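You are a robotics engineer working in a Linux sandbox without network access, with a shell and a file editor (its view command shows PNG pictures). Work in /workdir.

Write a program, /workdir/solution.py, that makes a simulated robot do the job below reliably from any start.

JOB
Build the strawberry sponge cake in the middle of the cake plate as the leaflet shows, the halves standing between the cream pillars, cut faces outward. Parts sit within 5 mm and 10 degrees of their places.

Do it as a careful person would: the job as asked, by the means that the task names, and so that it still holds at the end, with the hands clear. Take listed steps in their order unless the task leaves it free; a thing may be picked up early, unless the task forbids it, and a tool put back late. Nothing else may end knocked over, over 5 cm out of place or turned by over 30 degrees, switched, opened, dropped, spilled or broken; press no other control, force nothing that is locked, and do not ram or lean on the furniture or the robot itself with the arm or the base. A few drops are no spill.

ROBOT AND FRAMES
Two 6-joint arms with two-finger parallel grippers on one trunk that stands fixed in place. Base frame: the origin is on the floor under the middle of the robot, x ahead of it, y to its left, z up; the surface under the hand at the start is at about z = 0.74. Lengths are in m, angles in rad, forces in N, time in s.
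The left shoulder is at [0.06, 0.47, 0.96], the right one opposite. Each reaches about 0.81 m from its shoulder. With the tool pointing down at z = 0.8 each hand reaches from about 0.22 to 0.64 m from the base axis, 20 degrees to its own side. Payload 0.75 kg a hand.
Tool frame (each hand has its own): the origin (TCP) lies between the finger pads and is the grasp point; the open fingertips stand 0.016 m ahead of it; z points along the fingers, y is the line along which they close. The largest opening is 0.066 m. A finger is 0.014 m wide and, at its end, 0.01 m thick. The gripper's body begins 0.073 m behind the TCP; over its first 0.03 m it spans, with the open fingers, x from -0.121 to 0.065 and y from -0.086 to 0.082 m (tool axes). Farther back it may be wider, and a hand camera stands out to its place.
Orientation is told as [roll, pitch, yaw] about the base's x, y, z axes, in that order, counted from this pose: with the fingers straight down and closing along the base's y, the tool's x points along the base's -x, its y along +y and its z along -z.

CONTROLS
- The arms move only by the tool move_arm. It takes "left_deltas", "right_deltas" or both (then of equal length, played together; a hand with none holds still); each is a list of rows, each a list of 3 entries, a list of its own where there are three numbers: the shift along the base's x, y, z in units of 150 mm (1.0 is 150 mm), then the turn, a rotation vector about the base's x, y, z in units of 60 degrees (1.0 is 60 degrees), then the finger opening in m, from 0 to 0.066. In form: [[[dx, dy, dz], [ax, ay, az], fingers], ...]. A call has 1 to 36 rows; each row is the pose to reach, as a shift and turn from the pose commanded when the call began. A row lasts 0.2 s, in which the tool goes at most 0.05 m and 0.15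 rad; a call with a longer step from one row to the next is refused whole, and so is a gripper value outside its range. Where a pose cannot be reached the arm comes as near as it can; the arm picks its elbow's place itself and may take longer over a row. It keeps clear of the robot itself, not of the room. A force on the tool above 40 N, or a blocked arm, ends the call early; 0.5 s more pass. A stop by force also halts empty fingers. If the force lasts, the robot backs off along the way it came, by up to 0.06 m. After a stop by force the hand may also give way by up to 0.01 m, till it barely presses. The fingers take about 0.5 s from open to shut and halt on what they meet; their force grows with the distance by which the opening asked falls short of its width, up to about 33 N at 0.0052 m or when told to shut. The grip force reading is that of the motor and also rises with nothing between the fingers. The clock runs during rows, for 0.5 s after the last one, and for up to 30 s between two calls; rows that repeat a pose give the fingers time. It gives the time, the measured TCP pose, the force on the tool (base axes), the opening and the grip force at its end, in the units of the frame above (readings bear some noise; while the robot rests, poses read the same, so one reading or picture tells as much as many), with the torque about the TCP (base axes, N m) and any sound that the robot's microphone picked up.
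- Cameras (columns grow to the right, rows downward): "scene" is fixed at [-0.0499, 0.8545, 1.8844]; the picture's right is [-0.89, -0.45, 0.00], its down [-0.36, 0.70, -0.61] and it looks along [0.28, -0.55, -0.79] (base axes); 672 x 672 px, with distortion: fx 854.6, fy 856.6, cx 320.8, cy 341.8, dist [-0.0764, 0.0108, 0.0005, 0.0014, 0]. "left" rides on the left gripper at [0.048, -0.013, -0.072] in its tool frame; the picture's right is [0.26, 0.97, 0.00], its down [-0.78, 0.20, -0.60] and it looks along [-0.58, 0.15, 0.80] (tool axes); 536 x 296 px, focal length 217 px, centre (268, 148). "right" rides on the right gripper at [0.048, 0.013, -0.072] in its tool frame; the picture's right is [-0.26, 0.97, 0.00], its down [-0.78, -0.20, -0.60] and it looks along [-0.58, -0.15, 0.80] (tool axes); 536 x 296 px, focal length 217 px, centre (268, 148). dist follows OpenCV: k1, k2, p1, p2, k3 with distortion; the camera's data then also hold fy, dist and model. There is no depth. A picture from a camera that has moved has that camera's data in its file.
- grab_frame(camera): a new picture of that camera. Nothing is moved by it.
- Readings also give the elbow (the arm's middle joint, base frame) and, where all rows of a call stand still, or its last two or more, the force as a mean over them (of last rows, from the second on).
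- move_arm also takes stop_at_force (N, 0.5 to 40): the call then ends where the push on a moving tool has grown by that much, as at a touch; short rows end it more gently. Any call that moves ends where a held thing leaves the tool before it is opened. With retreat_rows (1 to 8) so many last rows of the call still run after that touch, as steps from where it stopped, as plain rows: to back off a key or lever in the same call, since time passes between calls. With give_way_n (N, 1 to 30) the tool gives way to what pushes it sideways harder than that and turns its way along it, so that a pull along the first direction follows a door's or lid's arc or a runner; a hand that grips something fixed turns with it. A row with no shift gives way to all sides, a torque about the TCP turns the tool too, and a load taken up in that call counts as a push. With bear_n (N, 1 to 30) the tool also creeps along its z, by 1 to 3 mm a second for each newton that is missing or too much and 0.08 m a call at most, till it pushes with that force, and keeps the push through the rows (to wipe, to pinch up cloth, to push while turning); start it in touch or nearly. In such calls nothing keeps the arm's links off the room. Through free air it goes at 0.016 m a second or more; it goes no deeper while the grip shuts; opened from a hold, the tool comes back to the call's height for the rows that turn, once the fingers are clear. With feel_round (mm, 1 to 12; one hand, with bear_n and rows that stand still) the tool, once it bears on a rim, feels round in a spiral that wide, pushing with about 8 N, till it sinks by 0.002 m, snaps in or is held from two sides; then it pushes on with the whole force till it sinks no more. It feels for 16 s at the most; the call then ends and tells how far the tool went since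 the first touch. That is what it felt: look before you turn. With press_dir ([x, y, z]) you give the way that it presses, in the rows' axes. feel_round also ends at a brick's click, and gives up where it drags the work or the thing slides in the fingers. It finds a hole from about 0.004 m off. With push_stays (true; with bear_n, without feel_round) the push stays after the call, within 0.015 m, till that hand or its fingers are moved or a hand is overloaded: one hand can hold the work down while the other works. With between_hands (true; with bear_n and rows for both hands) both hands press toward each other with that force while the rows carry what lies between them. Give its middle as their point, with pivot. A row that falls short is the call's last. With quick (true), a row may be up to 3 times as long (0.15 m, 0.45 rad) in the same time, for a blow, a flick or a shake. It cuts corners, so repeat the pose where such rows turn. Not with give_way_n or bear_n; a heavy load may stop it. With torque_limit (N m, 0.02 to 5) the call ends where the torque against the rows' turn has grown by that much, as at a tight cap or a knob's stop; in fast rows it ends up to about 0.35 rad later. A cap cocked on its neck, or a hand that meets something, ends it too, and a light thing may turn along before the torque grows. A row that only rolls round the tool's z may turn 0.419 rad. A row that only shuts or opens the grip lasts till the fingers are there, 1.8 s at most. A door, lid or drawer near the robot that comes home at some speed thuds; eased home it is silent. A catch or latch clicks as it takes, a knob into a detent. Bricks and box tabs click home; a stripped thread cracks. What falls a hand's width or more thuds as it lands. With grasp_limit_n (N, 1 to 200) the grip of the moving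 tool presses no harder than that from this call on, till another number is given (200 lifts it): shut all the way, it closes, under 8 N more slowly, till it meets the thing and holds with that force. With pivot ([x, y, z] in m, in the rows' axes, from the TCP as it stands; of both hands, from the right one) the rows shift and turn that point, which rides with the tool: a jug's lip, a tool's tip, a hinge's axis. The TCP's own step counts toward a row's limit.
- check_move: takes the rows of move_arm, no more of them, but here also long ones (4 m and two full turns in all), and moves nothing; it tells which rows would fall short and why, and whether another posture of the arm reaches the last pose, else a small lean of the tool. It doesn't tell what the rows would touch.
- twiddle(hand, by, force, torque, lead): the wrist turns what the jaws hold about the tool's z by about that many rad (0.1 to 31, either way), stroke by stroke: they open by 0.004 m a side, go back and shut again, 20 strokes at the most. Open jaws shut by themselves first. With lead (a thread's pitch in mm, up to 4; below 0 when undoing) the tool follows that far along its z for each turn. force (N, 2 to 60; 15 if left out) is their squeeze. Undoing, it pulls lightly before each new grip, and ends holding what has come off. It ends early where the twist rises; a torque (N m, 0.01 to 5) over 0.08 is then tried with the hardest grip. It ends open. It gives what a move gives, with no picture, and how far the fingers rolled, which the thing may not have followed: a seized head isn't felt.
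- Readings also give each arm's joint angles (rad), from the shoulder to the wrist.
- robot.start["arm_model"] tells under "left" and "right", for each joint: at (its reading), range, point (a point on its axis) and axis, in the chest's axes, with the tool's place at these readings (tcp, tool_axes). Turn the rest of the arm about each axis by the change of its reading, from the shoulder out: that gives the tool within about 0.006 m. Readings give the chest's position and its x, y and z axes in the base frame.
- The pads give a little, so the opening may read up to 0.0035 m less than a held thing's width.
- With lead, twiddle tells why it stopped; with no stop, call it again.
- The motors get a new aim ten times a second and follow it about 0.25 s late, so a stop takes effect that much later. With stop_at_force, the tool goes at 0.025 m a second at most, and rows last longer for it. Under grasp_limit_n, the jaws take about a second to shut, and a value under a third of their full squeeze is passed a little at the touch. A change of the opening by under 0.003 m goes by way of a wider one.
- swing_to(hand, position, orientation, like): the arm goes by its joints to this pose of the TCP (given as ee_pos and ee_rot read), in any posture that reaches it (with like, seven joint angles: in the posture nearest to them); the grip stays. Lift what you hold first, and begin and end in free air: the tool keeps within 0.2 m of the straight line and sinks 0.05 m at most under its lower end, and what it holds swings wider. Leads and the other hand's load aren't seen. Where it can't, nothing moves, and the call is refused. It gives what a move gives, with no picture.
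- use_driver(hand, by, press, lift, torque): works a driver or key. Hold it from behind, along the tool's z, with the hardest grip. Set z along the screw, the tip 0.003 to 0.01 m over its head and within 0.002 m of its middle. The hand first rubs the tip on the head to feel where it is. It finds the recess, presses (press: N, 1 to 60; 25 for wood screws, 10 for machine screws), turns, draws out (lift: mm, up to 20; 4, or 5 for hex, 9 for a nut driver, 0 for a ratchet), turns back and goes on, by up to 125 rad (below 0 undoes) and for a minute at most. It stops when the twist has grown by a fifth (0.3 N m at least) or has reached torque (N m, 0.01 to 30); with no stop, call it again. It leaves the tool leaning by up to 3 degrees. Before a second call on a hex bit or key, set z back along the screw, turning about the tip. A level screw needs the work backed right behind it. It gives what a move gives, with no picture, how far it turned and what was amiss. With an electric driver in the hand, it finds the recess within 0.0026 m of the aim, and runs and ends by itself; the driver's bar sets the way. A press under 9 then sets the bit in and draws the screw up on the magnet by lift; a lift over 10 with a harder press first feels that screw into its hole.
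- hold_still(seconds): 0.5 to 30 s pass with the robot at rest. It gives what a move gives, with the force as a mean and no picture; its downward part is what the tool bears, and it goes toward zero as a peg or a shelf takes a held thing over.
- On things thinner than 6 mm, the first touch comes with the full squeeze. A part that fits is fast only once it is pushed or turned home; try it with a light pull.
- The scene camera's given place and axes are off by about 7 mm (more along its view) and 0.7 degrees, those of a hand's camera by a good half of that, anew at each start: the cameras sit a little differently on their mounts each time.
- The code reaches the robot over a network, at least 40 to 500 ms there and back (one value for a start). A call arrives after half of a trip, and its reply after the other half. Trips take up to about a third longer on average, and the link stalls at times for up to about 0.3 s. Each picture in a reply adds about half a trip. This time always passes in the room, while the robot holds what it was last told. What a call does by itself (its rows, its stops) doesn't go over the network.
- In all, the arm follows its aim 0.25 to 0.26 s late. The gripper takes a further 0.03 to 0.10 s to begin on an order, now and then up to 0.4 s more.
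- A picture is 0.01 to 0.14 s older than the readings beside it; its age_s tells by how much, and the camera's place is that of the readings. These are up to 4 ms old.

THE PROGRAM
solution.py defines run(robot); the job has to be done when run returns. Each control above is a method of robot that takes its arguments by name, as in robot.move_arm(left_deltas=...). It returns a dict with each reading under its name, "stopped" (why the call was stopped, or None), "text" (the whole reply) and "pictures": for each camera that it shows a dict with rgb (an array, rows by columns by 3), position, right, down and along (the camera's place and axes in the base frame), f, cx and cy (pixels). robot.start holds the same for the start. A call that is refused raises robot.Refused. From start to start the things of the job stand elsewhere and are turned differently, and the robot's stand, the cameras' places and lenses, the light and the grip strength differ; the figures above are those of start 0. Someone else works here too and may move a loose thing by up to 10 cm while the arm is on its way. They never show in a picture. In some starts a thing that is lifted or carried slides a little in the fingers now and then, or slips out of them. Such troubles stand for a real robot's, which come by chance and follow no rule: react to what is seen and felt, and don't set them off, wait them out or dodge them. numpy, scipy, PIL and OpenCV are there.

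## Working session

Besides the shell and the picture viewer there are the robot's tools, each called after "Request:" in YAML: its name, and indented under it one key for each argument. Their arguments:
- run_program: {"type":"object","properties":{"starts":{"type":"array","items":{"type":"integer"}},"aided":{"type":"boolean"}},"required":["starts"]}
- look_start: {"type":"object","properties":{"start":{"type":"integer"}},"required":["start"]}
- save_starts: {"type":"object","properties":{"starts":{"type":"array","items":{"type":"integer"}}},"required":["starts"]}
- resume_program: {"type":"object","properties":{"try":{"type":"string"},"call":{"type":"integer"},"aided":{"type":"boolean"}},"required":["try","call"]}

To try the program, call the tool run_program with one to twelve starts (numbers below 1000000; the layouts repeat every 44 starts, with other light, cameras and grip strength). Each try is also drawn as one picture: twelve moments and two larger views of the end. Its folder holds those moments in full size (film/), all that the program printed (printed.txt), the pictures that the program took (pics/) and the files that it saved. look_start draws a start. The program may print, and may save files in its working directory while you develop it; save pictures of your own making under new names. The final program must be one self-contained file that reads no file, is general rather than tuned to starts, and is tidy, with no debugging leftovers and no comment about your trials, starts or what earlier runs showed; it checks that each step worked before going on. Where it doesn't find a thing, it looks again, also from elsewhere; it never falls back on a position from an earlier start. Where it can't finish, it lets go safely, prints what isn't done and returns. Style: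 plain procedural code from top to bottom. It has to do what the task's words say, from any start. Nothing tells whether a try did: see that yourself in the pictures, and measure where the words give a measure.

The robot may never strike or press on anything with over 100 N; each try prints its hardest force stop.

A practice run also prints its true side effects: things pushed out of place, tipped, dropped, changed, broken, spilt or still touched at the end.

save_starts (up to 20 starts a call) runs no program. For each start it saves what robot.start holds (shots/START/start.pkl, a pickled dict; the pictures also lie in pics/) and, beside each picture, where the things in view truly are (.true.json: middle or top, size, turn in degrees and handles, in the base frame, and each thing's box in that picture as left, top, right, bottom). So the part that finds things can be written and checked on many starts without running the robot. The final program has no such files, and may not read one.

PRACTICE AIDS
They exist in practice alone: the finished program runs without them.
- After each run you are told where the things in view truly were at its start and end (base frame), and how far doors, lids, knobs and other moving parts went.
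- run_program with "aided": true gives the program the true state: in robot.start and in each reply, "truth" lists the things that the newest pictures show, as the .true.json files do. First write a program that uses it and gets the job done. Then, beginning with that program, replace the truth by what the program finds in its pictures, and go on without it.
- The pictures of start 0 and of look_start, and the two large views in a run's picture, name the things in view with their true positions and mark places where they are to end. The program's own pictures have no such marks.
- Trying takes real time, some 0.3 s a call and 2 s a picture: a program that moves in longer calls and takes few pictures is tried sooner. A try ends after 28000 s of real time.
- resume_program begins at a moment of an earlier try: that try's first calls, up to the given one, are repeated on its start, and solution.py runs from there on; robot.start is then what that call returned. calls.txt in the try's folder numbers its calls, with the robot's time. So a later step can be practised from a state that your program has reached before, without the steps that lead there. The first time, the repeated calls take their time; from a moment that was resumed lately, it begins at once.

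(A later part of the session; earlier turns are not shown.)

```bash
cd /workdir; cat src/57_find* src/80_job* src/90_run*
```

```text
# ---------------------------------------------------------------- knowing where things are

def the(kind):
    return known(kind)[0]


def calibrate(views, near):
    """Finds each arm's errors from the plate's rings in pictures from many sides."""
    sightings = []
    for view in views:
        seen, score = find_plate([view], near)
        if score > 0.003:
            sightings.append(trace(view, seen, 6))
    log("calibrate", near, [sum(s.view.hand == hand for s in sightings) for hand in HANDS])
    if min(sum(s.view.hand == hand for s in sightings) for hand in HANDS) < 4:
        raise Lost("the plate")
    plate = new_thing("plate", np.median([s.thing.p for s in sightings], 0))
    for sighting in sightings:
        sighting.thing = plate
    adjust(sightings, 20, HANDS)
    adjust(sightings, 2, HANDS)
    adjust([trace(view, plate, 4) for view in views], 1, HANDS)
    return plate


def look_at_sponge(hand, p, without):
    use(hand)
    fingers(hand, WIDEST)
    return look(hand, p + 0.015 * UP, 0.24, CAKE_AIMS, 0.7, without)


def survey(askew):
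    """Finds the plate, the sponges and the trays, and calibrates both arms on them; returns the pictures."""
    mid_side = {hand: np.array([0.58, 0.32 * SIDE[hand], PEDESTAL]) for hand in HANDS}
    world.things, world.trays = [], []
    views = overview("left", askew) + overview("right", askew)
    plate = spot_plate(views, np.array([0.5, 0.0]), 0.24)
    for hand, kind in SPONGES.items():
        sponge, score = find_sponge(kind, [view for view in views if view.hand == hand], mid_side[hand], 0.18)
        if score < 0.015:
            raise Lost("the " + kind)
        world.things.append(sponge)
    world.back = min(sponge.p[0] for sponge in world.things) + 0.09
    for hand, kind in SPONGES.items():
        views += look_all_round(hand, plate, 5) + look_at_sponge(hand, the(kind).p, the(kind))
    world.things = [calibrate(views, plate)]
    for hand, kind in SPONGES.items():
        own = [view for view in views if view.hand == hand]
        world.things.append(find_sponge(kind, own, mid_side[hand], 0.18)[0])
        find_yaw(own[-2:], the(kind))
    for reach in (5, 3, 2):
        counts = adjust([trace(view, thing, reach) for view in views for thing in world.things], reach / 4, HANDS)
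    log("survey", counts.reshape(len(views), -1).T, [np.degrees(world.arm[h].errors[:6]) for h in HANDS])
    if counts.reshape(len(views), -1).sum(0).min() < 60:
        raise Lost("the plate or a sponge")
    for hand, kind in SPONGES.items():
        sponge = the(kind)
        tray = find_tray([view for view in views if length(view.p - sponge.p) < 0.5], sponge.p - (0.075, 0, 0), 0.04)
        world.trays.append(tray)
        for fixture, x, y in (("pedestal", 0.075, 0), ("holder", -0.026, -0.099 * SIDE[hand])):
            world.things.append(new_thing(fixture, np.r_[(tray.p + tray.R @ (x, y, 0))[:2], TRAY_FLOOR]))
    between = np.mean([tray.p for tray in world.trays], 0)
    world.back, world.front = find_wood_end(views, between, 1), find_wood_end(views, between, -1)
    return views


def layers():
    """The plate and the sponges that lie on it, from the bottom up."""
    plate = the("plate")
    return [plate] + [sponge for sponge in sponges() if length((sponge.p - plate.p)[:2]) < 0.065 and not sponge.fallen]


def on_cake(thing):
    return length((centre(thing) - layers()[-1].p)[:2]) < 0.08 and centre(thing)[2] > PLATE_TOP + 0.03


def riders(layer):
    """The small parts that a sponge bears."""
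    shifts = [(thing, centre(thing) - layer.p) for thing in world.things if thing.kind in SMALL and "sponge" in layer.kind]
    return [thing for thing, shift in shifts
            if length(shift[:2]) < (0.015 if KINDS[thing.kind].sunk else 0.08) and 0.03 < shift[2] < 0.09]


def missing(kind):
    return KINDS[kind].count - len(known(kind))


def add_parts(views, spots, kinds, way):
    """Takes the spots that look most like a missing part for such parts."""
    fits = [(fit_part(kind, best_views(views, spot, 3), spot, 0.004, way), spot)
            for spot in spots if best_views(views, spot, 1) for kind in kinds if missing(kind) and vacant(spot, kind)]
    for part, spot in sorted(fits, key=lambda fit: -fit[0].score):
        enough = KINDS[part.kind].sure * (0.65 if on_cake(part) or part.kind == "rose" else 1)
        if way == "stuck":
            enough = 0.25 if length((centre(part) - spot)[:2]) < 0.01 else np.inf
        DEV.fits.append((part.kind, way, part.score, centre(part), missing(part.kind), vacant(centre(part), part.kind)))
        if missing(part.kind) and part.score > enough and vacant(centre(part), part.kind):
            world.things.append(part)


def vacant(p, kind):
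    """Whether no known small part of this kind's colour is at a point."""
    alike = [thing for thing in world.things if thing.kind in SMALL and (thing.kind == "pick") == (kind == "pick")]
    return all(length(p - centre(thing)) > (0.03 if thing.kind == "rose" else 0.021) for thing in alike)


def take_stock(views):
    """Drops the loose small parts that the pictures do not bear out, and finds the missing ones."""
    for thing in [thing for thing in world.things if thing.kind in SMALL and not on_cake(thing)]:
        shown = best_views(views, centre(thing), 3)
        if not shows(shown, thing) and match(thing.kind, shown, centre(thing)[None], thing.R[None], 0.5)[0] < 0.15:
            forget(thing)
    add_parts(views, [holder.p + 0.0775 * UP for holder in known("holder")], ("pick",), "stuck")
    for kind in ("pick", "rose") if len(layers()) == 3 else ():
        add_parts(views, [centre(places(kind)[0])], (kind,), "stuck")
    red = colour_spots(views, "red", 0.014)
    add_parts(views, red, ("half", "berry"), "resting")
    add_parts(views, red, ("rose", "half", "berry"), "leaning")
    add_parts(views, colour_spots(views, "green", 0.008), ("pick",), "leaning")


def search_table(kind):
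    """Looks over the whole table, from new sides each time, till all parts of this kind are known."""
    for _ in range(4):
        if not missing(kind):
            return
        hands, askew = sorted(HANDS, key=lambda hand: world.arm[hand].parked), dice.uniform(-0.6, 0.6)
        views = [view for hand in hands for view in overview(hand, askew)]
        views += sight(hands[-1], layers())
        take_stock(views)
        log("stock", [missing(k) for k in SMALL])
    if missing(kind):
        raise Unfinished("a %s cannot be found" % kind)


def fit_round(views, stack):
    """Fits a stack of round things to the pictures; tells whether enough of the circles at its foot and top were found."""
    for reach in (7, 4, 2):
        if "sponge" in stack[-1].kind:
            find_yaw(views, stack[-1])
        counts = adjust([trace(view, thing, reach) for thing in stack for view in views], reach / 4)
    log("counts", counts)
    counts, top = counts.reshape(len(stack), -1).sum(1), stack[-1]
    band = average(np.hstack([band_votes(view, top.p[None], top.R[None])[0] for view in views]), doubt=2)
    log("band %.3f" % band)
    return counts[0] >= 12 and counts[-1] >= (36 if top.kind == "plate" or band > 0.04 else 120)


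def take_along(group, before, after):
    """Moves the records of things that stand on one that has moved."""
    motion = after.R @ before.R.T
    for rider in group:
        rider.p, rider.R = after.p + motion @ (rider.p - before.p), motion @ rider.R


def settle(sponge):
    """Takes a fallen sponge for sound again if it lies level; the halves that it may have struck must be seen anew."""
    if sponge.kind == "nested sponge" and length((sponge.p - the("pillared sponge").p)[:2]) < 0.2:
        for half in known("half"):
            half.seen_by = None
    forget(sponge)
    floor = floor_under(sponge.p, for_sponge=True)
    world.things.append(sponge)
    if sponge.R[2, 2] > 0.995 and abs(sponge.p[2] - floor) < 0.0035:
        sponge.p, sponge.R, sponge.fallen = np.r_[sponge.p[:2], floor], turn(2, bearing(sponge.R[:, 0])), False


def sight(hand, stack):
    """Measures the plate with its sponges, or one sponge, afresh; looks farther round if it has moved or fallen."""
    before, borne = [new_thing(layer.kind, layer.p, layer.R) for layer in stack], [riders(layer) for layer in stack]
    for attempt in range(6):
        views = look_at_sponge(hand, stack[-1].p, stack[-1])
        if (attempt or not stack[0].fallen) and fit_round(views, stack):
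            break
        views += overview(hand, dice.uniform(-0.6, 0.6)) if attempt else []
        for layer in stack:
            forget(layer)
        for layer, old in zip(stack, before):
            layer.fallen = stack[0].kind != "plate"
            if layer.kind == "plate":
                found, _ = find_plate(views, spot_plate(views, old.p, 0.13))
            else:
                found, _ = find_sponge(layer.kind, views, old.p, 0.24 if layer.fallen else 0.13, 0.2 * layer.fallen)
            layer.p, layer.R = found.p, found.R @ turn(2, bearing(old.R[:, 0]))
            world.things.append(layer)
    else:
        raise Unfinished("the %s cannot be found" % stack[-1].kind)
    log("sight", hand, [(t.kind[:3], (t.p - b.p)[:2] * 1e3, round(np.degrees(bearing(t.R[:, 0])), 1)) for t, b in zip(stack, before)])
    if stack[0].fallen:
        log("FALLEN", stack[0].p * 1e3, "tilt %.1f" % np.degrees(np.arccos(min(1, stack[0].R[2, 2]))))
        settle(stack[0])
    for layer, old, group in zip(stack, before, borne):
        take_along(group, old, layer)
        layer.seen_by = hand
        for rider in group if length(layer.p - old.p) > 0.012 else ():
            rider.seen_by = None
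    return views


def examine(hand, thing):
    """Measures a small part in two close pictures."""
    kind, near, shape = thing.kind, centre(thing), KINDS[thing.kind]
    use(hand)
    if kind == "rose":
        fingers(hand, WIDEST)
    views = look(hand, near, 0.15, WIDE_AIMS if kind == "rose" else CLOSE_AIMS, 0.95, thing)
    stands, way = upright(thing), "stuck" if shape.sunk else "resting"
    found = fit_part(kind, views, near, 0.004, way) if stands else fit_toppled(kind, views, near, 0.004)
    if stands and kind == "half" and on_cake(thing):
        unturned = fit_part(kind, views, near, 0.003, way, turn(2, bearing(thing.R[:, 0])), 0.3)
        log("unturned %.2f %.2f" % (unturned.score, found.score))
        found = unturned if unturned.score > found.score - 0.08 else found
    if stands and shape.sunk and length((centre(found) - near)[:2]) > 0.01:
        found.score = 0.0
    if found.score < shape.sure + 0.1:
        other = fit_toppled(kind, views, near, 0.008) if stands or shape.sunk else fit_part(kind, views, near, 0.008, way)
        log("other", "%.2f %.2f" % (found.score, other.score), other.R[2, 2])
        if other.score > found.score + 0.08 and (other.R[2, 2] < 0.85 or not stands):
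            found = other
    log("examine", hand, kind, "%.2f" % found.score, (centre(found) - near) * 1e3, "tilt %.0f" % np.degrees(np.arccos(min(1, found.R[2, 2]))))
    forget(thing)
    if not vacant(centre(found), kind) or not (found.score > 0.65 * shape.sure or found.score > 0.1 and shows(views, found)):
        raise Lost("a %s is not where it was" % kind)
    thing.p, thing.R, thing.seen_by, thing.views, thing.looks = found.p, found.R, hand, views, thing.looks + 1
    world.things.append(thing)


def measure(hand, thing):
    if thing.kind in SMALL:
        examine(hand, thing)
    else:
        sight(hand, layers() if any(thing is layer for layer in layers()) else [thing])


# ---------------------------------------------------------------- the steps of the leaflet

def places(kind):
    """Where the parts of a kind belong, going by the layer under them; the nested sponge waits till the halves are checked."""
    plate, angles = the("plate"), np.arange(6) * SIXTH
    if kind == "pillared sponge":
        return [new_thing(kind, plate.p + 0.01 * UP)]
    lower_layer = the("pillared sponge")
    if kind == "half":
        return [new_thing(kind, lower_layer.p + R @ (0.07, 0, 0.03), R) for R in lower_layer.R @ turn(2, angles + SIXTH / 2)]
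    if kind == "nested sponge" and not all(half.seen_by for half in known("half")):
        right_pedestal = min(known("pedestal"), key=lambda pedestal: pedestal.p[1])
        return [new_thing(kind, np.r_[right_pedestal.p[:2], PEDESTAL], lower_layer.R)]
    if kind == "nested sponge":
        return [new_thing(kind, np.r_[(plate.p + lower_layer.p)[:2] / 2, PLATE_TOP + 0.064], lower_layer.R)]
    upper_layer = the("nested sponge")
    if kind == "berry":
        return [new_thing(kind, upper_layer.p + R @ (0.056, 0, 0.03)) for R in upper_layer.R @ turn(2, angles)]
    return [new_thing(kind, upper_layer.p + {"pick": -0.023, "rose": 0.0295}[kind] * UP)]


def offset(thing, goal):
    """How far a part is from a place, as a share of the 5 mm and 10 degrees allowed; a hole centres a stem by itself."""
    shift = centre(thing) - centre(goal)
    tilt = np.arccos(min(1, thing.R[2, 2]))
    spins = KINDS[thing.kind].spins
    yaw = abs(wrap(bearing(thing.R[:, 0]) - bearing(goal.R[:, 0]), 2 * np.pi / spins)) * (spins <= 6)
    sideways = 0.015 if KINDS[thing.kind].sunk else 0.005
    return max(length(shift[:2]) / sideways, abs(shift[2]) / 0.008, max(tilt, yaw) / np.radians(10))


def sort_out(kind):
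    """The parts of a kind that are not yet in place, and the places that are still open."""
    loose, goals = [], places(kind)
    for thing in known(kind):
        goal = min(goals, key=lambda goal: offset(thing, goal))
        if offset(thing, goal) < thing.slack:
            goals = [other for other in goals if other is not goal]
        else:
            loose.append(thing)
    return loose, goals


def apart(p, things):
    return min(length(p - thing.p) for thing in things)


def work_site():
    """Where on the plate the pillared sponge stands while it gets its halves: nearer a shoulder if the plate is far off."""
    site = places("pillared sponge")[0]
    ways = [(SHOULDER[hand] - site.p) * (1, 1, 0) for hand in HANDS]
    way = ways[int(length(ways[0]) > max(0.7, length(ways[1]) + 0.05))]
    if length(way) > 0.645:
        site.p = site.p + unit(way) * min(0.05, length(way) - 0.625)
    return site


def turning_hop(goals, handy):
    """A hop that turns the pillared sponge on the spot, to bring open places to where they are handy."""
    sponge, end = the("pillared sponge"), work_site()
    end.R = turn(2, SIXTH * np.round(bearing(sponge.R[:, 0]) / SIXTH))
    costs = grip_costs(sponge.kind, sponge.p, sponge.R, sponge)
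    tool_p, tool_R = tool_poses(sponge.kind, sponge.p[None], sponge.R[None])
    rolls = np.array([inverse(hand, tool_p[0], tool_R[0])[..., 5] for hand in HANDS])
    options = []
    for sixths in (-2, -1, 1, 2):
        turned = [sponge.p + turn(2, sixths * SIXTH) @ (goal.p - sponge.p) for goal in goals]
        gaps = np.array([apart(p, handy) for p in turned])
        both = costs + np.roll(grip_costs(sponge.kind, end.p, end.R, sponge), -sixths, 2)
        both[np.abs(rolls - np.roll(rolls, -sixths, 2)) > 2.8] = np.inf
        both[[HANDS.index(hand) for hand in HANDS if world.arm[hand].parked]] += 1
        gain = 3 * (gaps < 0.02).sum() - 40 * gaps.min()
        options.append((both.min() - gain, sixths, np.unravel_index(both.argmin(), both.shape)))
    cost, sixths, (hand, hold, spin) = min(options)
    return Record(thing=sponge, hand=HANDS[hand], hold=hold, end=end, goal=end, cost=cost, turns=(spin, (spin + sixths) % 6),
                  grip=None)


def handy_places():
    """The places between the pillars that a hand gets at with ease."""
    everywhere, others = places("half"), world.things
    world.things = [thing for thing in others if thing.kind != "half"]
    costs = [(grip_costs("half", spot.p, spot.R, None).min((1, 2)) + (0, 1.5)).min() for spot in everywhere]
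    world.things = others
    return [spot for spot, cost in zip(everywhere, costs) if cost <= max(1.7, min(costs) + 0.8)]


def next_hop(loose, goals):
    """What to carry next for these parts to fill these places; a part that has toppled on the cake comes first."""
    for thing in loose:
        if on_cake(thing) and toppled(thing):
            hop = eased(plan([thing], goals), [thing], goals)
            if np.isfinite(hop.cost):
                return hop
    if loose[0].kind == "half":
        if length(the("pillared sponge").p - work_site().p) > 0.012:
            return plan(known("pillared sponge"), [work_site()])
        handy = handy_places()
        if all(apart(goal.p, handy) > 0.02 for goal in goals):
            return turning_hop(goals, handy)
        goals = [goal for goal in goals if apart(goal.p, handy) < 0.02]
    astray = [thing for thing in loose if on_cake(thing) and apart(thing.p, goals) < 0.04]
    if loose[0].kind == "berry" and not astray:
        goals = [max(goals, key=lambda goal: from_shoulder(goal.p))]
    pool = astray or [thing for thing in loose if not on_cake(thing)] or loose
    hop = plan([thing for thing in pool if not toppled(thing)] or pool[:1], goals)
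    return eased(hop, loose, goals) if hop.cost > 4 * HOP_COST and hop.thing.kind in SMALL else hop


def nearer_hand(thing):
    return min(HANDS, key=lambda hand: length(thing.p - SHOULDER[hand]) + 0.12 * world.arm[hand].parked)


def work(hop, candidates):
    """Does the next thing that the hop needs: a look at the cake, a look at the part, or the hop itself."""
    if np.isinf(hop.cost):
        unseen = [thing for thing in candidates if thing.seen_by is None]
        if not unseen:
            raise Unfinished("the %s cannot be gripped and brought to its place" % candidates[0].kind)
        return measure(min(HANDS, key=lambda hand: length(unseen[0].p - SHOULDER[hand])), unseen[0])
    log("plan", hop.thing.kind, hop.hand, "%.1f" % hop.cost, hop.thing.p * 1e3, hop.end.p * 1e3, hop.turns)
    DEV.tag = hop.thing.kind
    if length((hop.end.p - the("plate").p)[:2]) < 0.125 and layers()[-1].seen_by != hop.hand:
        sight(hop.hand, layers())
    elif hop.thing.seen_by != hop.hand:
        measure(hop.hand, hop.thing)
    else:
        if hop.end is hop.goal and not hop.turns:
            hop.thing.slack = min(0.9, hop.thing.slack + 0.08)
        hop.thing.fetches += hop.goal is None
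        carry(hop)
        DEV.tag = "after " + hop.thing.kind
        measure(hop.hand, hop.thing)
        log("OFFSET %.2f" % min(offset(hop.thing, goal) for goal in places(hop.thing.kind)))


def recover(setback):
    """Frees the hands after a setback, so that the step can begin anew."""
    log("LOST", setback)
    world.setbacks += 1
    if world.setbacks > 25:
        raise Unfinished(setback)
    empty_hands()


def build(kind):
    """Brings all parts of a kind to their places, measuring each before and after it is carried."""
    DEV.mark(kind)
    world.step = kind
    for _ in range(30 + 25 * KINDS[kind].count):
        try:
            for sponge in sponges():
                if sponge.fallen and not sponge.seen_by:
                    sight(nearer_hand(sponge), [sponge])
            search_table(kind)
            loose, goals = sort_out(kind)
            if not goals:
                return
            work(next_hop(loose, goals), loose)
        except Lost as setback:
            recover(setback)
    raise Unfinished("the %s does not stay in place" % kind)


def fetch_rose():
    """Brings the rose nearer if it lies far off, where the cake would come to hide it."""
    for _ in range(8):
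        try:
            search_table("rose")
            rose = the("rose")
            if from_shoulder(centre(rose)) < 0.63:
                return
            hop = fetch(rose)
            if rose.seen_by and (np.isinf(hop.cost) or from_shoulder(centre(hop.end)) > from_shoulder(centre(rose)) - 0.02):
                return
            work(hop, [rose])
        except Lost as setback:
            recover(setback)


def in_place(kind, leeway):
    """Measures the parts of a kind that have not been seen since they moved; tells whether all are in place."""
    try:
        for thing in sorted(known(kind), key=lambda thing: bearing(thing.p - the("plate").p)):
            if thing.seen_by is None:
                hand = nearer_hand(layers()[-1])
                if layers()[-1].seen_by != hand:
                    sight(hand, layers())
                thing.slack = max(thing.slack, leeway)
                measure(hand, thing)
    except Lost as setback:
        recover(setback)
        return False
    log("in place", kind, ["%.2f" % min(offset(thing, goal) for goal in places(kind)) for thing in known(kind)])
    return not sort_out(kind)[1]


def review_berries():
    """Looks over the finished cake and marks the berries that do not show where they were put."""
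    try:
        views = sight(nearer_hand(layers()[-1]), layers())
    except Lost as setback:
        return recover(setback)
    for berry in known("berry"):
        log("review", shows(views, berry))
        if not shows(views, berry):
            berry.seen_by = None


def complete(kinds):
    """Builds a stage of the cake, over again if one of its steps has upset another."""
    for leeway in (0.75, 0.85, 0.9, 0.95, 1.0, 1.0):
        for kind in kinds:
            build(kind)
        if "berry" in kinds:
            review_berries()
        if all(in_place(kind, leeway) for kind in kinds):
            return
    raise Unfinished("the %s does not stay in place" % " or ".join(sorted(set(kinds))))


def wake(robot):
    """Sets up what is known before the first look."""
    world.robot, world.reply, world.arm, world.setbacks, world.step = robot, robot.start, {}, 0, STEPS[0]
    world.things, world.trays, world.blocked, world.back, world.front = [], [], [], 0.56, 0.0
    for hand in HANDS:
        (p, R), picture = read_pose(hand), robot.start["pictures"][hand]
        world.arm[hand] = Record(errors=NO_ERRORS, mount=(R.T @ (picture["position"] - p), R.T @ picture_axes(picture)),
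                                 opening=WIDEST, hop=None, load=np.zeros((0, 3)), moving=np.zeros(6), parked=False)
        renew_command(hand)


def first_look():
    """Surveys the work place, from other angles if something is not found."""
    for attempt in range(4):
        with suppress(Lost):
            take_stock(survey(0.25 * attempt * (-1) ** attempt))
            log("stock", [missing(k) for k in SMALL], world.front, world.back, [(t.kind[:3], (t.p * 1e3).round()) for t in world.things[:3] + known("rose")])
            return
    raise Unfinished("the plate and the sponges cannot be found")


def clear_hands():
    """Puts down whatever is held and parks both arms."""
    with suppress(Lost, world.robot.Refused):
        empty_hands()
        use(None)


def doubt_all():
    """Forgets where the loose parts are, so that they are looked for anew."""
    clear_hands()
    world.setbacks, world.blocked = 0, []
    for kind in SMALL:
        for thing in sort_out(kind)[0]:
            forget(thing)
    for thing in known("plate") + sponges():
        thing.seen_by = None


def build_cake():
    """Goes through the steps of the leaflet; after a dead end it looks at everything afresh and goes on."""
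    for tries_left in (2, 1, 0):
        try:
            while len(layers()) < 3:
                complete(["pillared sponge", "half", "pillared sponge"])
                complete(["nested sponge"])
            complete(["berry"])
            return complete(["pick", "rose", "berry"])
        except (Unfinished, world.robot.Refused) as reason:
            log("DEAD END", reason)
            if not tries_left:
                raise
            doubt_all()


def run(robot):
    wake(robot)
    try:
        first_look()
        fetch_rose()
        build_cake()
    except (Unfinished, robot.Refused) as reason:
        print("Not done: %s. Reason: %s." % (", ".join(STEPS[STEPS.index(world.step):]), reason))
    finally:
        clear_hands()
```

```bash
cd /workdir; cat src/30_motion* src/40_camera*
```

```text
# ---------------------------------------------------------------- motion

def sag(q):
    """By how much the soft joints must be led to bear the arm's weight."""
    upper, fore = np.sin(q[1] + KINK), np.sin(q[1] + q[2])
    return 1e-3 * np.array([0, -11 * (upper + fore), -8 * fore, 8 * fore * np.sin(q[3]) * np.sin(q[4]), 0, 0])


def command_for(hand, q):
    """The pose to command for the joints to read q, ahead of sag and friction."""
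    return forward(hand, q + sag(q) + FRICTION_LAG * world.arm[hand].moving, NO_ERRORS)


def renew_command(hand):
    """Takes the arm to rest where the robot's own commanded pose puts it."""
    world.arm[hand].command = command_for(hand, joints(hand))


def send(hand, poses, **options):
    """Plays the commanded poses as rows, minding the grip; tells whether they all ran."""
    arm = world.arm[hand]
    for first in range(0, len(poses), 20):
        part, (p0, R0) = poses[first:first + 20], arm.command
        rows = [[((p - p0) / 0.15).tolist(), (turn_between(R0, R) / SIXTH).tolist(), arm.opening] for p, R in part]
        world.reply = world.robot.move_arm(**{hand + "_deltas": rows}, **options)
        arm.command, (p, R) = part[-1], read_pose(hand)
        ran = not world.reply["stopped"] and length(p - part[-1][0]) < 0.07 and length(turn_between(R, part[-1][1])) < 0.2
        if not ran:
            log("ASTRAY", (p - arm.command[0]) * 1e3, np.degrees(turn_between(R, arm.command[1])))
            renew_command(hand)
        if arm.hop and abs(gap(hand) - arm.hop.grip.width) > arm.hop.grip.play:
            log("BAD GRIP", gap(hand))
            raise Lost("the %s is not held as it should be" % arm.hop.thing.kind)
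        if not ran:
            return False
    return True


def drive(hand, path):
    """Follows a path of joint angles, one to a row."""
    arm = world.arm[hand]
    poses, before, stroke = [arm.command], joints(hand), np.zeros(6)
    for q in path:
        stroke = np.where(stroke * (q - before) > 0, stroke, 0) + q - before
        arm.moving, before = np.where(np.abs(stroke) > 0.002, np.sign(stroke), arm.moving), q
        (p0, R0), (p, R) = poses[-1], command_for(hand, q)
        twist = turn_between(R0, R)
        count = int(max(length(p - p0) / 0.049, length(twist) / 0.147)) + 1
        poses += [(p0 + (p - p0) * k, rotation(twist * k) @ R0) for k in np.arange(1, count + 1) / count]
    return send(hand, poses[1:] + poses[-1:])


def paced(hand, path, step):
    """Spaces a dense joint path into rows of at most step, starting and ending gently."""
    p, R = forward(hand, path)
    cost = np.maximum(length(np.diff(p, axis=0)) / step, length(turn_between(R[:-1], R[1:])) / 0.135)
    done = np.r_[0, np.cumsum(cost + 1e-9)]
    speed = np.ones(int(done[-1] + 2.2))
    speed[0], speed[-1] = 0.5, 0.3
    marks = np.cumsum(speed) / speed.sum() * done[-1]
    return np.stack([np.interp(marks, done, angles) for angles in path.T], -1)


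def straight(hand, start, end):
    share = np.linspace(0, 1, 12)[:, None]
    return inverse(hand, start[0] + share * (end[0] - start[0]),
                   rotation(share * turn_between(start[1], end[1])) @ start[1])


def trim(hand, p, R, gain):
    """Learns from where the free hand has come to rest; returns by how much it missed p."""
    arm, (p_now, R_now) = world.arm[hand], tool(hand)
    arm.command = arm.command[0] - gain * (p - p_now), rotation(-gain * turn_between(R_now, R)) @ arm.command[1]
    return p - p_now


def glide(hand, p, R, step=0.012, gain=0.0):
    """A straight move; returns by how much the hand missed p."""
    path = straight(hand, tool(hand), (p, R))
    ran = drive(hand, paced(hand, path, step))
    return trim(hand, *forward(hand, path[-1]), gain * ran)


def travel(hand, p, R):
    """Goes to a pose through the air, over whatever is in the way."""
    for _ in range(3):
        p0, R0 = tool(hand)
        ends = hand_room(hand, np.array([p0, p]), np.array([R0, R]))
        for height in np.arange(min(p0[2], p[2]), 1.12, 0.02):
            up, down = (np.r_[a[:2], max(a[2], height)] for a in (p0, p))
            across = np.linspace(inverse(hand, up, R0), inverse(hand, down, R), 40)
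            share = np.linspace(0, 1, 40)
            margin = np.minimum(0.05, 0.2 * np.minimum(share, 1 - share) * length(p - p0) + 0.025)
            if (hand_room(hand, *forward(hand, across)) > np.minimum(margin, max(0.02, ends.min() - 0.005))).all():
                break
        legs = [straight(hand, (p0, R0), (up, R0))] if up[2] > p0[2] + 0.001 else []
        legs += [across] + ([straight(hand, (down, R), (p, R))] if down[2] > p[2] + 0.001 else [])
        if drive(hand, np.vstack([paced(hand, leg, 0.036) for leg in legs])):
            trim(hand, *forward(hand, legs[-1][-1]), 0.5)
            return
        p0, R0 = tool(hand)
        glide(hand, p0 + 0.04 * UP, R0)
    raise Lost("the %s arm is blocked" % hand)


def use(hand):
    """Parks every arm but this one on its own side."""
    for other in HANDS:
        if other != hand and not world.arm[other].parked:
            travel(other, np.array([0.26, 0.5 * SIDE[other], 1.03]), attitude(0.0, 0.0))
        world.arm[other].parked = other != hand


def fingers(hand, opening, **options):
    """Opens or shuts the fingers; returns how far apart they end."""
    arm = world.arm[hand]
    arm.opening = float(opening)
    send(hand, [arm.command] * 2, **options)
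    return gap(hand)


# ---------------------------------------------------------------- cameras

def picture_axes(picture):
    return np.array([picture["right"], picture["down"], picture["along"]]).T


def camera_pose(hand, q, errors):
    """Where the camera truly is when the joints read q."""
    shift, axes = world.arm[hand].mount
    p, R = forward(hand, q, errors)
    return p + R @ (shift + errors[MOUNT_SHIFT]), R @ rotation(errors[MOUNT_TURN]) @ axes


def project(view, points):
    local = (points - view.p) @ view.R
    return local[..., :2] / np.maximum(local[..., 2:], 0.004) * view.f + view.centre


def snap(hand):
    """A picture of a hand's camera, as colour maps that are blank where the fingers are."""
    arm, picture = world.arm[hand], world.robot.grab_frame(camera=hand)["pictures"][hand]
    R = picture_axes(picture) @ arm.mount[1].T
    view = Record(hand=hand, f=picture["f"], centre=np.array([picture["cx"], picture["cy"]]),
                  q=readings(hand, picture["position"] - R @ arm.mount[0], R))
    view.p, view.R = camera_pose(hand, view.q, arm.errors)
    light = np.log(picture["rgb"].astype(np.float32) + 12)
    blind = np.zeros(light.shape[:2], np.uint8)
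    for sign in (1, -1):
        points = place(*forward(hand, view.q), finger(gap(hand), sign))
        cv2.fillConvexPoly(blind, cv2.convexHull(project(view, points).astype(np.int32)), 1)
    light[cv2.dilate(blind, np.ones((13, 13), np.uint8)) > 0] = np.nan
    r, g, b = np.moveaxis(light, -1, 0)
    view.maps = {"red": r - g + 0.6 * (b - g), "green": g - r + 0.6 * (g - b), "dark": -r, "wood": g - b}
    return view


def sample(view, colour, pixels):
    return map_coordinates(view.maps[colour], [pixels[..., 1], pixels[..., 0]], order=1, cval=np.nan)


def colour_at(view, colour, points):
    return sample(view, colour, project(view, points))


def average(values, axis=0, doubt=0.0):
    """The mean of the values that were seen, drawn toward zero where few were."""
    values = np.asarray(values)
    return np.nansum(values, axis) / (np.isfinite(values).sum(axis) + doubt + 1e-9)


def in_sight(eye, points, obstacles):
    """Whether the lines from the eye to the points pass clear of the obstacles' cylinders."""
    ray = (eye - points)[..., None, :]
    aside, rise = obstacles[:, :2] - points[..., None, :2], obstacles[:, 3] - points[..., None, 2]
    share = np.clip((aside * ray[..., :2]).sum(-1) / (length(ray[..., :2]) ** 2 + 1e-9), 0, rise / ray[..., 2])
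    return ~((length(aside - share[..., None] * ray[..., :2]) < obstacles[:, 2] - 0.002) & (rise > 0.003)).any(-1)


def ground_grid(around, reach, step):
    x, y = (np.arange(c - r, c + r + step / 2, step) for c, r in zip(around[:2], np.broadcast_to(reach, 2)))
    return np.stack(np.broadcast_arrays(x[:, None], y, around[2]), -1)


def best_of(candidates, scores):
    index = np.unravel_index(np.argmax(scores), scores.shape)
    return candidates[index], scores[index]


# ---------------------------------------------------------------- plate and sponges

def border_score(views, points, normals, coarseness):
    """How well wood shows outside a border and none inside it."""
    shift = (0.002 + 0.008 * coarseness) * normals
    return np.mean([np.clip(np.nan_to_num(colour_at(view, "wood", points + shift) - colour_at(view, "wood", points - shift)),
                            -0.3, 0.3).mean(-1) for view in views], 0)


def spot_plate(views, near, reach):
    """Roughly where the plate is, going by its edge."""
    grid, normals = ground_grid(np.r_[near[:2], PLATE_TOP], reach, 0.01), outward(np.arange(32) * np.pi / 16)
    return best_of(grid, border_score(views, grid[..., None, :] + 0.11 * normals, normals, 2.5))[0]


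def plate_votes(view, grid, step):
    """How well a thin green ring of the plate's size shows round each point of the grid."""
    top = np.nan_to_num(colour_at(view, "green", grid), nan=0.0).astype(np.float32)
    ridge = np.clip(top - cv2.medianBlur(top, 5), 0, 0.1) * (top > -0.15)
    offsets = length(ground_grid(np.zeros(3), 0.1, step)) - KINDS["plate"].circles[0][3]
    ring, halo = np.exp(-(offsets / 0.004) ** 2), np.exp(-(offsets / 0.01) ** 2)
    return cv2.filter2D(ridge, -1, ring / ring.sum() - halo / halo.sum(), borderType=cv2.BORDER_CONSTANT)


def find_plate(views, near):
    """The plate near a point, going by its green ring, and how well that shows."""
    grid = ground_grid(np.r_[near[:2], PLATE_TOP], 0.15, 0.002)
    votes = np.mean([plate_votes(view, grid, 0.002) for view in views], 0)
    p, score = best_of(grid[50:-50, 50:-50], votes[50:-50, 50:-50])
    return new_thing("plate", np.r_[p[:2], TABLE]), score


def band_votes(view, p, R):
    """How well the pink band of a sponge shows, point by point, for each of these poses."""
    eye = (view.p - p)[:, None] @ R
    ring = 0.079 * outward(bearing(eye) + np.linspace(-1, 1, 9))
    below, low, high, above = (colour_at(view, "red", place(p, R, ring + z * UP)) for z in (-0.005, 0.006, 0.016, 0.027))
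    return np.where(unit(eye - ring)[..., 2] < 0.92, np.clip(np.minimum(low - below, high - above), -0.05, 0.15), np.nan)


def find_sponge(kind, views, near, reach, lean=0.0):
    """A sponge within reach of a point, other than those that are known; lean is how much it may be tilted."""
    def score(p, R, _):
        votes = average(np.hstack([band_votes(view, p, R) for view in views]), 1, doubt=5)
        for other in sponges():
            votes[length(p - other.p) < 0.055] = 0
        return votes

    p = ground_grid(near, reach, 0.002 if lean else 0.004).reshape(-1, 3)
    R = rotation(dice.normal(size=p.shape) * (lean, lean, 0))
    if world.trays:
        p[:, 2] = floor_under(p, for_sponge=True) + 0.08 * length(R[:, :2, 2])
    p, R, best = search(score, p, R, np.array([0.006, 0.006, 0.03 * lean, 0.4 * lean, 0.4 * lean, 0]))
    return new_thing(kind, p, R), best


def nest_score(view, sponge, R):
    rings = np.vstack([lathe([(radius, z)]) + (x, y, 0) for x, y, z, radius, _, _ in KINDS[sponge.kind].circles[2:]])
    return np.clip(colour_at(view, "red", place(sponge.p, R, rings)), 0, 0.4)


def pillar_score(view, sponge, R):
    pillars = np.vstack([PILLAR + foot for foot in six(0.064, 0)])
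    pixels, normals = outline(view, place(sponge.p, R, pillars).reshape(-1, len(PILLAR), 3), 48)
    step = sample(view, "dark", pixels + 1.2 * normals) - sample(view, "dark", pixels - 1.2 * normals)
    return np.minimum(np.abs(step), 0.25).reshape(len(R), -1)


def find_yaw(views, sponge):
    """Turns the sponge's record by the least angle that matches its pillars or nests to the pictures."""
    top_score = pillar_score if sponge.kind == "pillared sponge" else nest_score
    R = sponge.R @ turn(2, np.radians(np.arange(-30, 30, 0.5)))
    scores = average(np.hstack([top_score(view, sponge, R) for view in views]), 1)
    sponge.R = R[gaussian_filter1d(scores, 2, mode="wrap").argmax()]


def trace(view, thing, reach):
    """Finds the thing's circles in a picture, at most reach pixels from where they are expected."""
    rays, circles, scales = [], [], []
    steps = np.arange(-reach - 6, reach + 6.1, 0.25)
    for x, y, z, radius, colour, style in KINDS[thing.kind].circles:
        ring = outward(np.linspace(0, 2 * np.pi, max(12, int(800 * radius)), endpoint=False))
        points, out = place(thing.p, thing.R, radius * ring + (x, y, z)), ring @ thing.R.T
        pixels = project(view, points)
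        across = unit(project(view, points + 1e-4 * np.cross(thing.R[:, 2], out)) - pixels)[:, ::-1] * (1, -1)
        scale = 1e4 * (across * (project(view, points + 1e-4 * out) - pixels)).sum(-1)
        across *= np.sign(scale)[:, None]
        profile = sample(view, colour, pixels[:, None] + across[:, None] * steps[:, None])
        soft = gaussian_filter1d(profile, 3, axis=1, truncate=2)
        if style == "line":
            response = soft - np.maximum(np.roll(soft, 12, 1), np.roll(soft, -12, 1))
        elif style == "rope":
            response = gaussian_filter1d(profile, 8, axis=1, truncate=2) - gaussian_filter1d(profile, 24, axis=1, truncate=1)
        else:
            response = (np.roll(soft, 3, 1) - np.roll(soft, -3, 1)) * (-1 if style == "top" else 1)
        response = response[:, 24:-24]
        best = response.argmax(1)
        good = (response.max(1) > 0.04) & (best > 0) & (best < response.shape[1] - 1)
        good &= in_sight(view.p, points, posts(without=thing)) & (length(points - view.p) < 0.5)
        if style in ("top", "foot"):
            good &= (unit(view.p - points) * out).sum(-1) > 0.35
        found = pixels + across * steps[24:-24][best, None]
        rays.append(np.c_[(found - view.centre) / view.f, np.ones(len(found))][good])
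        circles.append(np.tile((x, y, z, radius), (good.sum(), 1)))
        scales.append(np.abs(scale[good]))
    return Record(view=view, thing=thing, rays=np.vstack(rays), circles=np.vstack(circles), scales=np.hstack(scales))


def misfit(sighting, camera, pose):
    """By how many pixels the traced points miss their circles."""
    eye, rays = (camera[0] - pose[0]) @ pose[1], sighting.rays @ camera[1].T @ pose[1]
    points = eye + rays * ((sighting.circles[:, 2] - eye[2]) / rays[:, 2])[:, None]
    return (length(points[:, :2] - sighting.circles[:, :2]) - sighting.circles[:, 3]) * sighting.scales


def adjust(sightings, tolerance, hands=()):
    """Fits the things, and the errors of these hands, to the sightings; returns how many points fit in each."""
    things = list({id(s.thing): s.thing for s in sightings}.values())
    views = list({id(s.view): s.view for s in sightings}.values())
    freedoms = np.eye(6) if things[0].fallen else np.eye(6)[[0, 1, 5]]
    count = len(things) * len(freedoms)

    def unpack(x):
        moves, errors = x[:count].reshape(len(things), -1) @ freedoms, dict(zip(hands, x[count:].reshape(-1, len(NO_ERRORS))))
        poses = {id(t): (t.p + move[:3], rotation(move[3:]) @ t.R) for t, move in zip(things, moves)}
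        cameras = {id(v): camera_pose(v.hand, v.q, errors[v.hand]) if v.hand in hands else (v.p, v.R) for v in views}
        return poses, cameras, errors

    def misfits(x):
        poses, cameras, _ = unpack(x)
        return [misfit(s, cameras[id(s.view)], poses[id(s.thing)]) for s in sightings]

    likely = np.hstack([np.full(count, 0.3)] + [LIKELY_ERRORS] * len(hands))
    x = np.hstack([np.zeros(count)] + [world.arm[hand].errors for hand in hands])
    for _ in range(4):
        miss = np.hstack(misfits(x))
        slopes = np.stack([(np.hstack(misfits(x + 1e-6 * e)) - miss) / 1e-6 for e in np.eye(len(x))], -1)
        step = np.zeros(len(x))
        for _ in range(8):
            weighted = slopes.T / (1 + ((miss + slopes @ step) / tolerance) ** 2) / 9
            step = -np.linalg.solve(weighted @ slopes + np.diag(likely ** -2), weighted @ miss + x / likely ** 2)
        x += step
        if np.abs(step).max() < 0.003:
            break
    counts = np.array([(np.abs(miss) < 1.5).sum() for miss in misfits(x)])
    poses, cameras, errors = unpack(x)
    for thing in things:
        thing.p, thing.R = poses[id(thing)]
    for view in views:
        view.p, view.R = cameras[id(view)]
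    for hand in hands:
        world.arm[hand].errors = errors[hand]
    return counts
```

```bash
cd /workdir; cat src/50_parts* src/55_look*
```

```text
# ---------------------------------------------------------------- small parts, trays and leaflet

def search(score, p, R, spread, rounds=10):
    """Breeds the poses (p, R) toward the best score(p, R, coarseness); returns the best one and its score."""
    for k in range(rounds):
        coarseness = 0.72 ** k
        best = np.repeat(np.argsort(-score(p, R, coarseness))[:max(4, 20 - 3 * k)], max(6, 2 * k))
        moves = dice.normal(size=(len(best), 6)) * spread * coarseness
        moves[np.r_[True, np.diff(best) != 0]] = 0
        p, R = p[best] + moves[:, :3], rotation(moves[:, 3:]) @ R[best]
    scores = score(p, R, 0.0)
    return p[scores.argmax()], R[scores.argmax()], scores.max()


def outline(view, points, count=32):
    """Evenly spaced pixels on the outline of each convex body, and the outward normals there."""
    pixels = project(view, points)
    compass = outward(np.arange(24) * np.pi / 12)[:, :2]
    corners = np.take_along_axis(pixels, (compass @ np.swapaxes(pixels, 1, 2)).argmax(-1)[..., None], 1)
    sides = np.roll(corners, -1, 1) - corners
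    ends = np.cumsum(length(sides), 1)
    marks = ends[:, -1:] * (np.arange(count) + 0.5) / count
    rows, side = np.arange(len(points))[:, None], (ends[:, None] < marks[..., None]).sum(-1)
    along = unit(sides[rows, side])
    return corners[rows, side] + sides[rows, side] - along * (ends[rows, side] - marks)[..., None], along[..., ::-1] * (1, -1)


def contrast(view, colour, points, coarseness):
    """How much more of the colour lies inside each body's outline than outside it, point by point."""
    pixels, normals = outline(view, points)
    width = 1.2 + 0.004 * coarseness * view.f / length(points[0, 0] - view.p)
    inside, outside = (np.clip(sample(view, colour, pixels + k * width * normals), 0, 0.8) for k in (-1, 1))
    return np.tanh(2 * (inside - outside))


def floor_under(p, for_sponge=False):
    """The height of what lies under these points; a sponge rests on the other's pillars."""
    floor = np.full(p.shape[:-1], TABLE)
    for tray in world.trays:
        floor = np.where(over_rim(tray, p) < 0, TRAY_FLOOR, floor)
    for thing in world.things:
        if thing.kind in ("plate", "pedestal") or "sponge" in thing.kind:
            shape = KINDS[thing.kind].posts
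            top = thing.p[2] + (shape[:, 2].max() if for_sponge else shape[0, 2])
            floor = np.where(length((p - thing.p)[..., :2]) < shape[0, 3], np.maximum(floor, top), floor)
    return floor


def match(kind, views, p, R, coarseness=0.0, stuck=False):
    """How well the pictures show a part with its middle at each of these poses; of a stuck one, only the head shows."""
    return np.mean([average(contrast(view, colour, place(p, R, points - middle(kind)), coarseness), -1, doubt=4)
                    for view in views for colour, points in KINDS[kind].bodies[:1 if stuck else 2]], 0)


def shows(views, thing):
    """Whether the core of a small part has its colour in all these pictures."""
    colour, points = KINDS[thing.kind].bodies[0]
    core = place(centre(thing), thing.R, 0.65 * (points - middle(thing.kind)))
    strengths = [colour_at(view, colour, core) for view in views]
    return all((strength > 0.5).sum() >= 0.7 * np.isfinite(strength).sum() for strength in strengths)


def fit_part(kind, views, near, doubt, way, like=np.eye(3), yaw_doubt=np.pi):
    """The pose of a part with its middle near a point: "resting" tilted as in like, "leaning" anyhow, or "stuck" in a hole."""
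    points, leaning = hull(kind) - middle(kind), way == "leaning"

    def above_floor(p, R):
        return p[..., 2] + (R[..., 2, :] @ points.T).min(-1) - floor_under(p)

    def rest(p, R):
        return p - above_floor(p, R)[..., None] * UP if way == "resting" else p

    def score(p, R, coarseness):
        afloat = np.maximum(0, np.abs(above_floor(p, R)) - 0.005) * leaning
        return match(kind, views, rest(p, R), R, coarseness, way == "stuck") - 20 * afloat

    free = np.array([1, 1, way != "resting", leaning, leaning, 1])
    R = turn(2, yaw_doubt * dice.uniform(-1, 1, 200)) @ like
    if leaning:
        R = np.vstack([Rotation.random(600, dice).as_matrix(), rotation(0.15 * dice.normal(size=(200, 3))) @ R])
    p = near + dice.normal(size=(len(R), 3)) * free[:3] * doubt
    if leaning:
        p -= above_floor(p, R)[:, None] * UP
    p, R, best = search(score, p, R, free * ([0.003] * 3 + [0.3] * 3), 12 if leaning else 10)
    p = rest(p, R)
    if KINDS[kind].spins > 1:
        R = turn(2, bearing(R[:, 2])) @ turn(1, np.arccos(min(1, R[2, 2])))
    thing = new_thing(kind, p - R @ middle(kind), R)
    thing.score = best
    return thing


def fit_toppled(kind, views, near, doubt):
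    """The pose of a part that is not upright: lying flat, unless leaning on something fits clearly better."""
    flat = max((fit_part(kind, views, near, doubt, "resting", R) for R in turn(1, KINDS[kind].lies)), key=lambda fit: fit.score)
    leaning = fit_part(kind, views, near, doubt, "leaning", flat.R, 0.1)
    log("toppled %.2f %.2f" % (flat.score, leaning.score))
    return leaning if leaning.score > flat.score + 0.3 * KINDS[kind].sure else flat


def unhidden(view, points):
    """Whether points can be seen past the sponges and what may stand on them; on a sponge, past its pillars and hub."""
    bulk = np.reshape([(*sponge.p[:2], 0.08, posts_of(sponge)[:, 3].max()) for sponge in sponges()], (-1, 4))
    seen, aboard = in_sight(view.p, points, bulk), (length(points[:, None, :2] - bulk[:, :2]) < 0.08).any(1)
    seen[aboard] = in_sight(view.p, points[aboard], np.vstack([posts_of(sponge) for sponge in sponges()]))
    return seen


def colour_spots(views, colour, height):
    """Points at a height over the table where all pictures agree on a strong colour, the largest spots first."""
    grid = ground_grid(np.array([world.back - 0.21, 0, 0]), (0.21, 0.72), 0.003)
    grid[..., 2] = floor_under(grid) + height
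    votes = []
    for view in views:
        strength = np.clip((colour_at(view, colour, grid) - 0.25) / 0.3, 0, 1)
        strength[length(grid - view.p) > 0.6] = np.nan
        seen = np.isfinite(strength)
        strength[seen] = np.where(unhidden(view, grid[seen]), strength[seen], np.nan)
        votes.append(strength)
    agreed = (average(votes, doubt=0.45) > 0.72) & (grid[..., 0] > world.front - 0.01)
    size = cv2.GaussianBlur(agreed.astype(np.float32), (0, 0), 2)
    spots = []
    while size.max() > 0.2:
        spots.append(best_of(grid, size)[0])
        size[length((grid - spots[-1])[..., :2]) < 0.024] = 0
    return spots


def best_views(views, point, count):
    """The nearest pictures that show the point."""
    ring = point + 0.015 * outward(np.arange(6) * SIXTH)
    shown = [view for view in views
             if (np.isfinite(colour_at(view, "red", ring)) & unhidden(view, ring)).mean() > 0.8]
    return sorted(shown, key=lambda view: length(view.p - point))[:count]


def find_tray(views, near, reach):
    """The pose of a tray within reach of a point, going by its rim."""
    along = np.linspace(-0.85, 0.85, 14)[:, None]
    normals = np.repeat(outward(np.arange(4) * np.pi / 2), len(along), 0)
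    rim = (normals + np.tile(along, (4, 1)) * np.cross(UP, normals)) * np.r_[TRAY_HALF, 0]
    p = ground_grid(np.r_[near[:2], TRAY_RIM - 0.002], reach, 0.01).reshape(-1, 3)
    p, R, score = search(lambda p, R, coarseness: border_score(views, place(p, R, rim), place(0 * p, R, normals), coarseness),
                         p, turn(2, np.zeros(len(p))), np.array([0.008, 0.008, 0, 0, 0, 0.03]))
    return Record(p=p, R=R, score=score)


def find_wood_end(views, start, direction):
    """The x at which the table's wood ends, going from start ahead (1) or back (-1)."""
    grid = ground_grid(np.r_[start[:2] + (0.2 * direction, 0), TABLE], (0.2, 0.12), 0.004)
    wood = np.median(average([colour_at(view, "wood", grid) for view in views]), 1)[::direction]
    steps = gaussian_filter1d(wood, 1.5, order=1)
    return grid[::direction, 0, 0][np.argmax(steps < 0.5 * steps.min()) + 1]


# ---------------------------------------------------------------- looking

def viewpoints(hand, target, distance, aims, without):
    """Free hand poses that put the target at one of the aims in the picture, the lines of view, and how hidden it is."""
    shift, axes = world.arm[hand].mount
    heading, tilt, aim = (a.ravel() for a in np.meshgrid(np.arange(-180, 180, 20), np.arange(-30, 61, 15), range(len(aims))))
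    R = attitude(np.radians(heading), np.radians(tilt))
    gaze = unit(np.c_[np.array(aims) * (SIDE[hand], 1), np.ones(len(aims))]) @ axes.T
    line = (R @ gaze[aim, :, None])[..., 0]
    eye = target - distance * line
    p = eye - R @ shift
    good = reachable(hand, p, R) & (line[:, 2] < -0.45) & (p[:, 2] > (TABLE if world.trays else ABOVE_ALL))
    good[good] = hand_room(hand, p[good], R[good]) > 0.025
    spots = target + 0.01 * np.vstack([np.eye(3), -np.eye(3)[:2]])
    hidden = 1 - in_sight(eye[good, None], spots, posts(without)).mean(-1)
    return p[good], R[good], line[good], hidden


def look(hand, target, distance, aims, steepness, without=None, count=2):
    """Takes pictures of the target from different sides, with as little travel as may be."""
    use(hand)
    stretches = np.array([1, 1.3, 1.7, 2.2])
    options = [viewpoints(hand, target, distance * stretch, aims, without) for stretch in stretches]
    p, R, line, hidden = (np.concatenate(column) for column in zip(*options))
    if not len(p):
        raise Unfinished("the %s hand cannot look at %s" % (hand, target.round(2)))
    farther = np.repeat(stretches, [len(option[0]) for option in options])
    views = []
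    for _ in range(count):
        cost = (0.6 * np.abs(inverse(hand, p, R) - joints(hand)).max(-1) + 2.5 * np.abs(line[:, 2] + steepness)
                + 15 * np.maximum(0, -line[:, 2] - steepness - 0.07) + 3 * hidden + 2 * farther + 0.2 * dice.random(len(p)))
        for view in views:
            cost += 10 * np.maximum(0, 0.55 - length(line - unit(target - view.p)))
        travel(hand, p[cost.argmin()], R[cost.argmin()])
        views.append(snap(hand))
    return views


def look_across(view, target):
    """The other hand's picture of what a hand holds, taken across the line of that hand's own view."""
    other, body = HANDS[view.hand == "left"], new_thing("hand", *tool(view.hand))
    world.things.append(body)
    try:
        options = [viewpoints(other, target, distance, CLOSE_AIMS + CAKE_AIMS, body) for distance in (0.19, 0.23, 0.27, 0.32)]
        p, R, line, hidden = (np.concatenate(column) for column in zip(*options))
        if not len(p):
            return []
        best = np.argmin(3 * (line @ unit(target - view.p)) ** 2 - 4 * line[:, 2] + 8 * length(p - target) + 3 * hidden
                         + 0.6 * np.abs(inverse(other, p, R) - joints(other)).max(-1))
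        world.arm[other].parked = False
        travel(other, p[best], R[best])
        views = [snap(other)]
        use(view.hand)
        return views
    finally:
        forget(body)


def look_all_round(hand, target, count):
    """Takes pictures of the target in postures that differ as much as may be."""
    use(hand)
    options = [viewpoints(hand, target, distance, WIDE_AIMS, None) for distance in (0.19, 0.25, 0.31)]
    p, R, _, _ = (np.concatenate(column) for column in zip(*options))
    q = inverse(hand, p, R)
    spread = q * (2, 1, 1, 1, 1, 0.6)
    chosen = [int(np.argmin(length(p - target) + np.abs(q[:, 5])))] if len(p) else []
    while 0 < len(chosen) < count:
        gaps = length(spread[:, None] - spread[chosen]).min(1)
        chosen.append(int(np.argmax(np.where(np.abs(q[:, 5]) < 2.2, gaps, 0))))
    views = []
    for k in sorted(chosen, key=lambda k: q[k, 5]):
        travel(hand, p[k], R[k])
        views.append(snap(hand))
    return views


def overview(hand, askew=0.0):
    """Pictures of this hand's side of the table, from high up; askew turns the hand for a fresh look."""
    use(hand)
    fingers(hand, WIDEST)
    views = []
    for x, y, heading, tilt in OVERVIEW:
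        travel(hand, np.array([x, y * SIDE[hand], 1.02]), attitude(np.radians(heading * SIDE[hand]) + askew, np.radians(tilt)))
        views.append(snap(hand))
    return views
```

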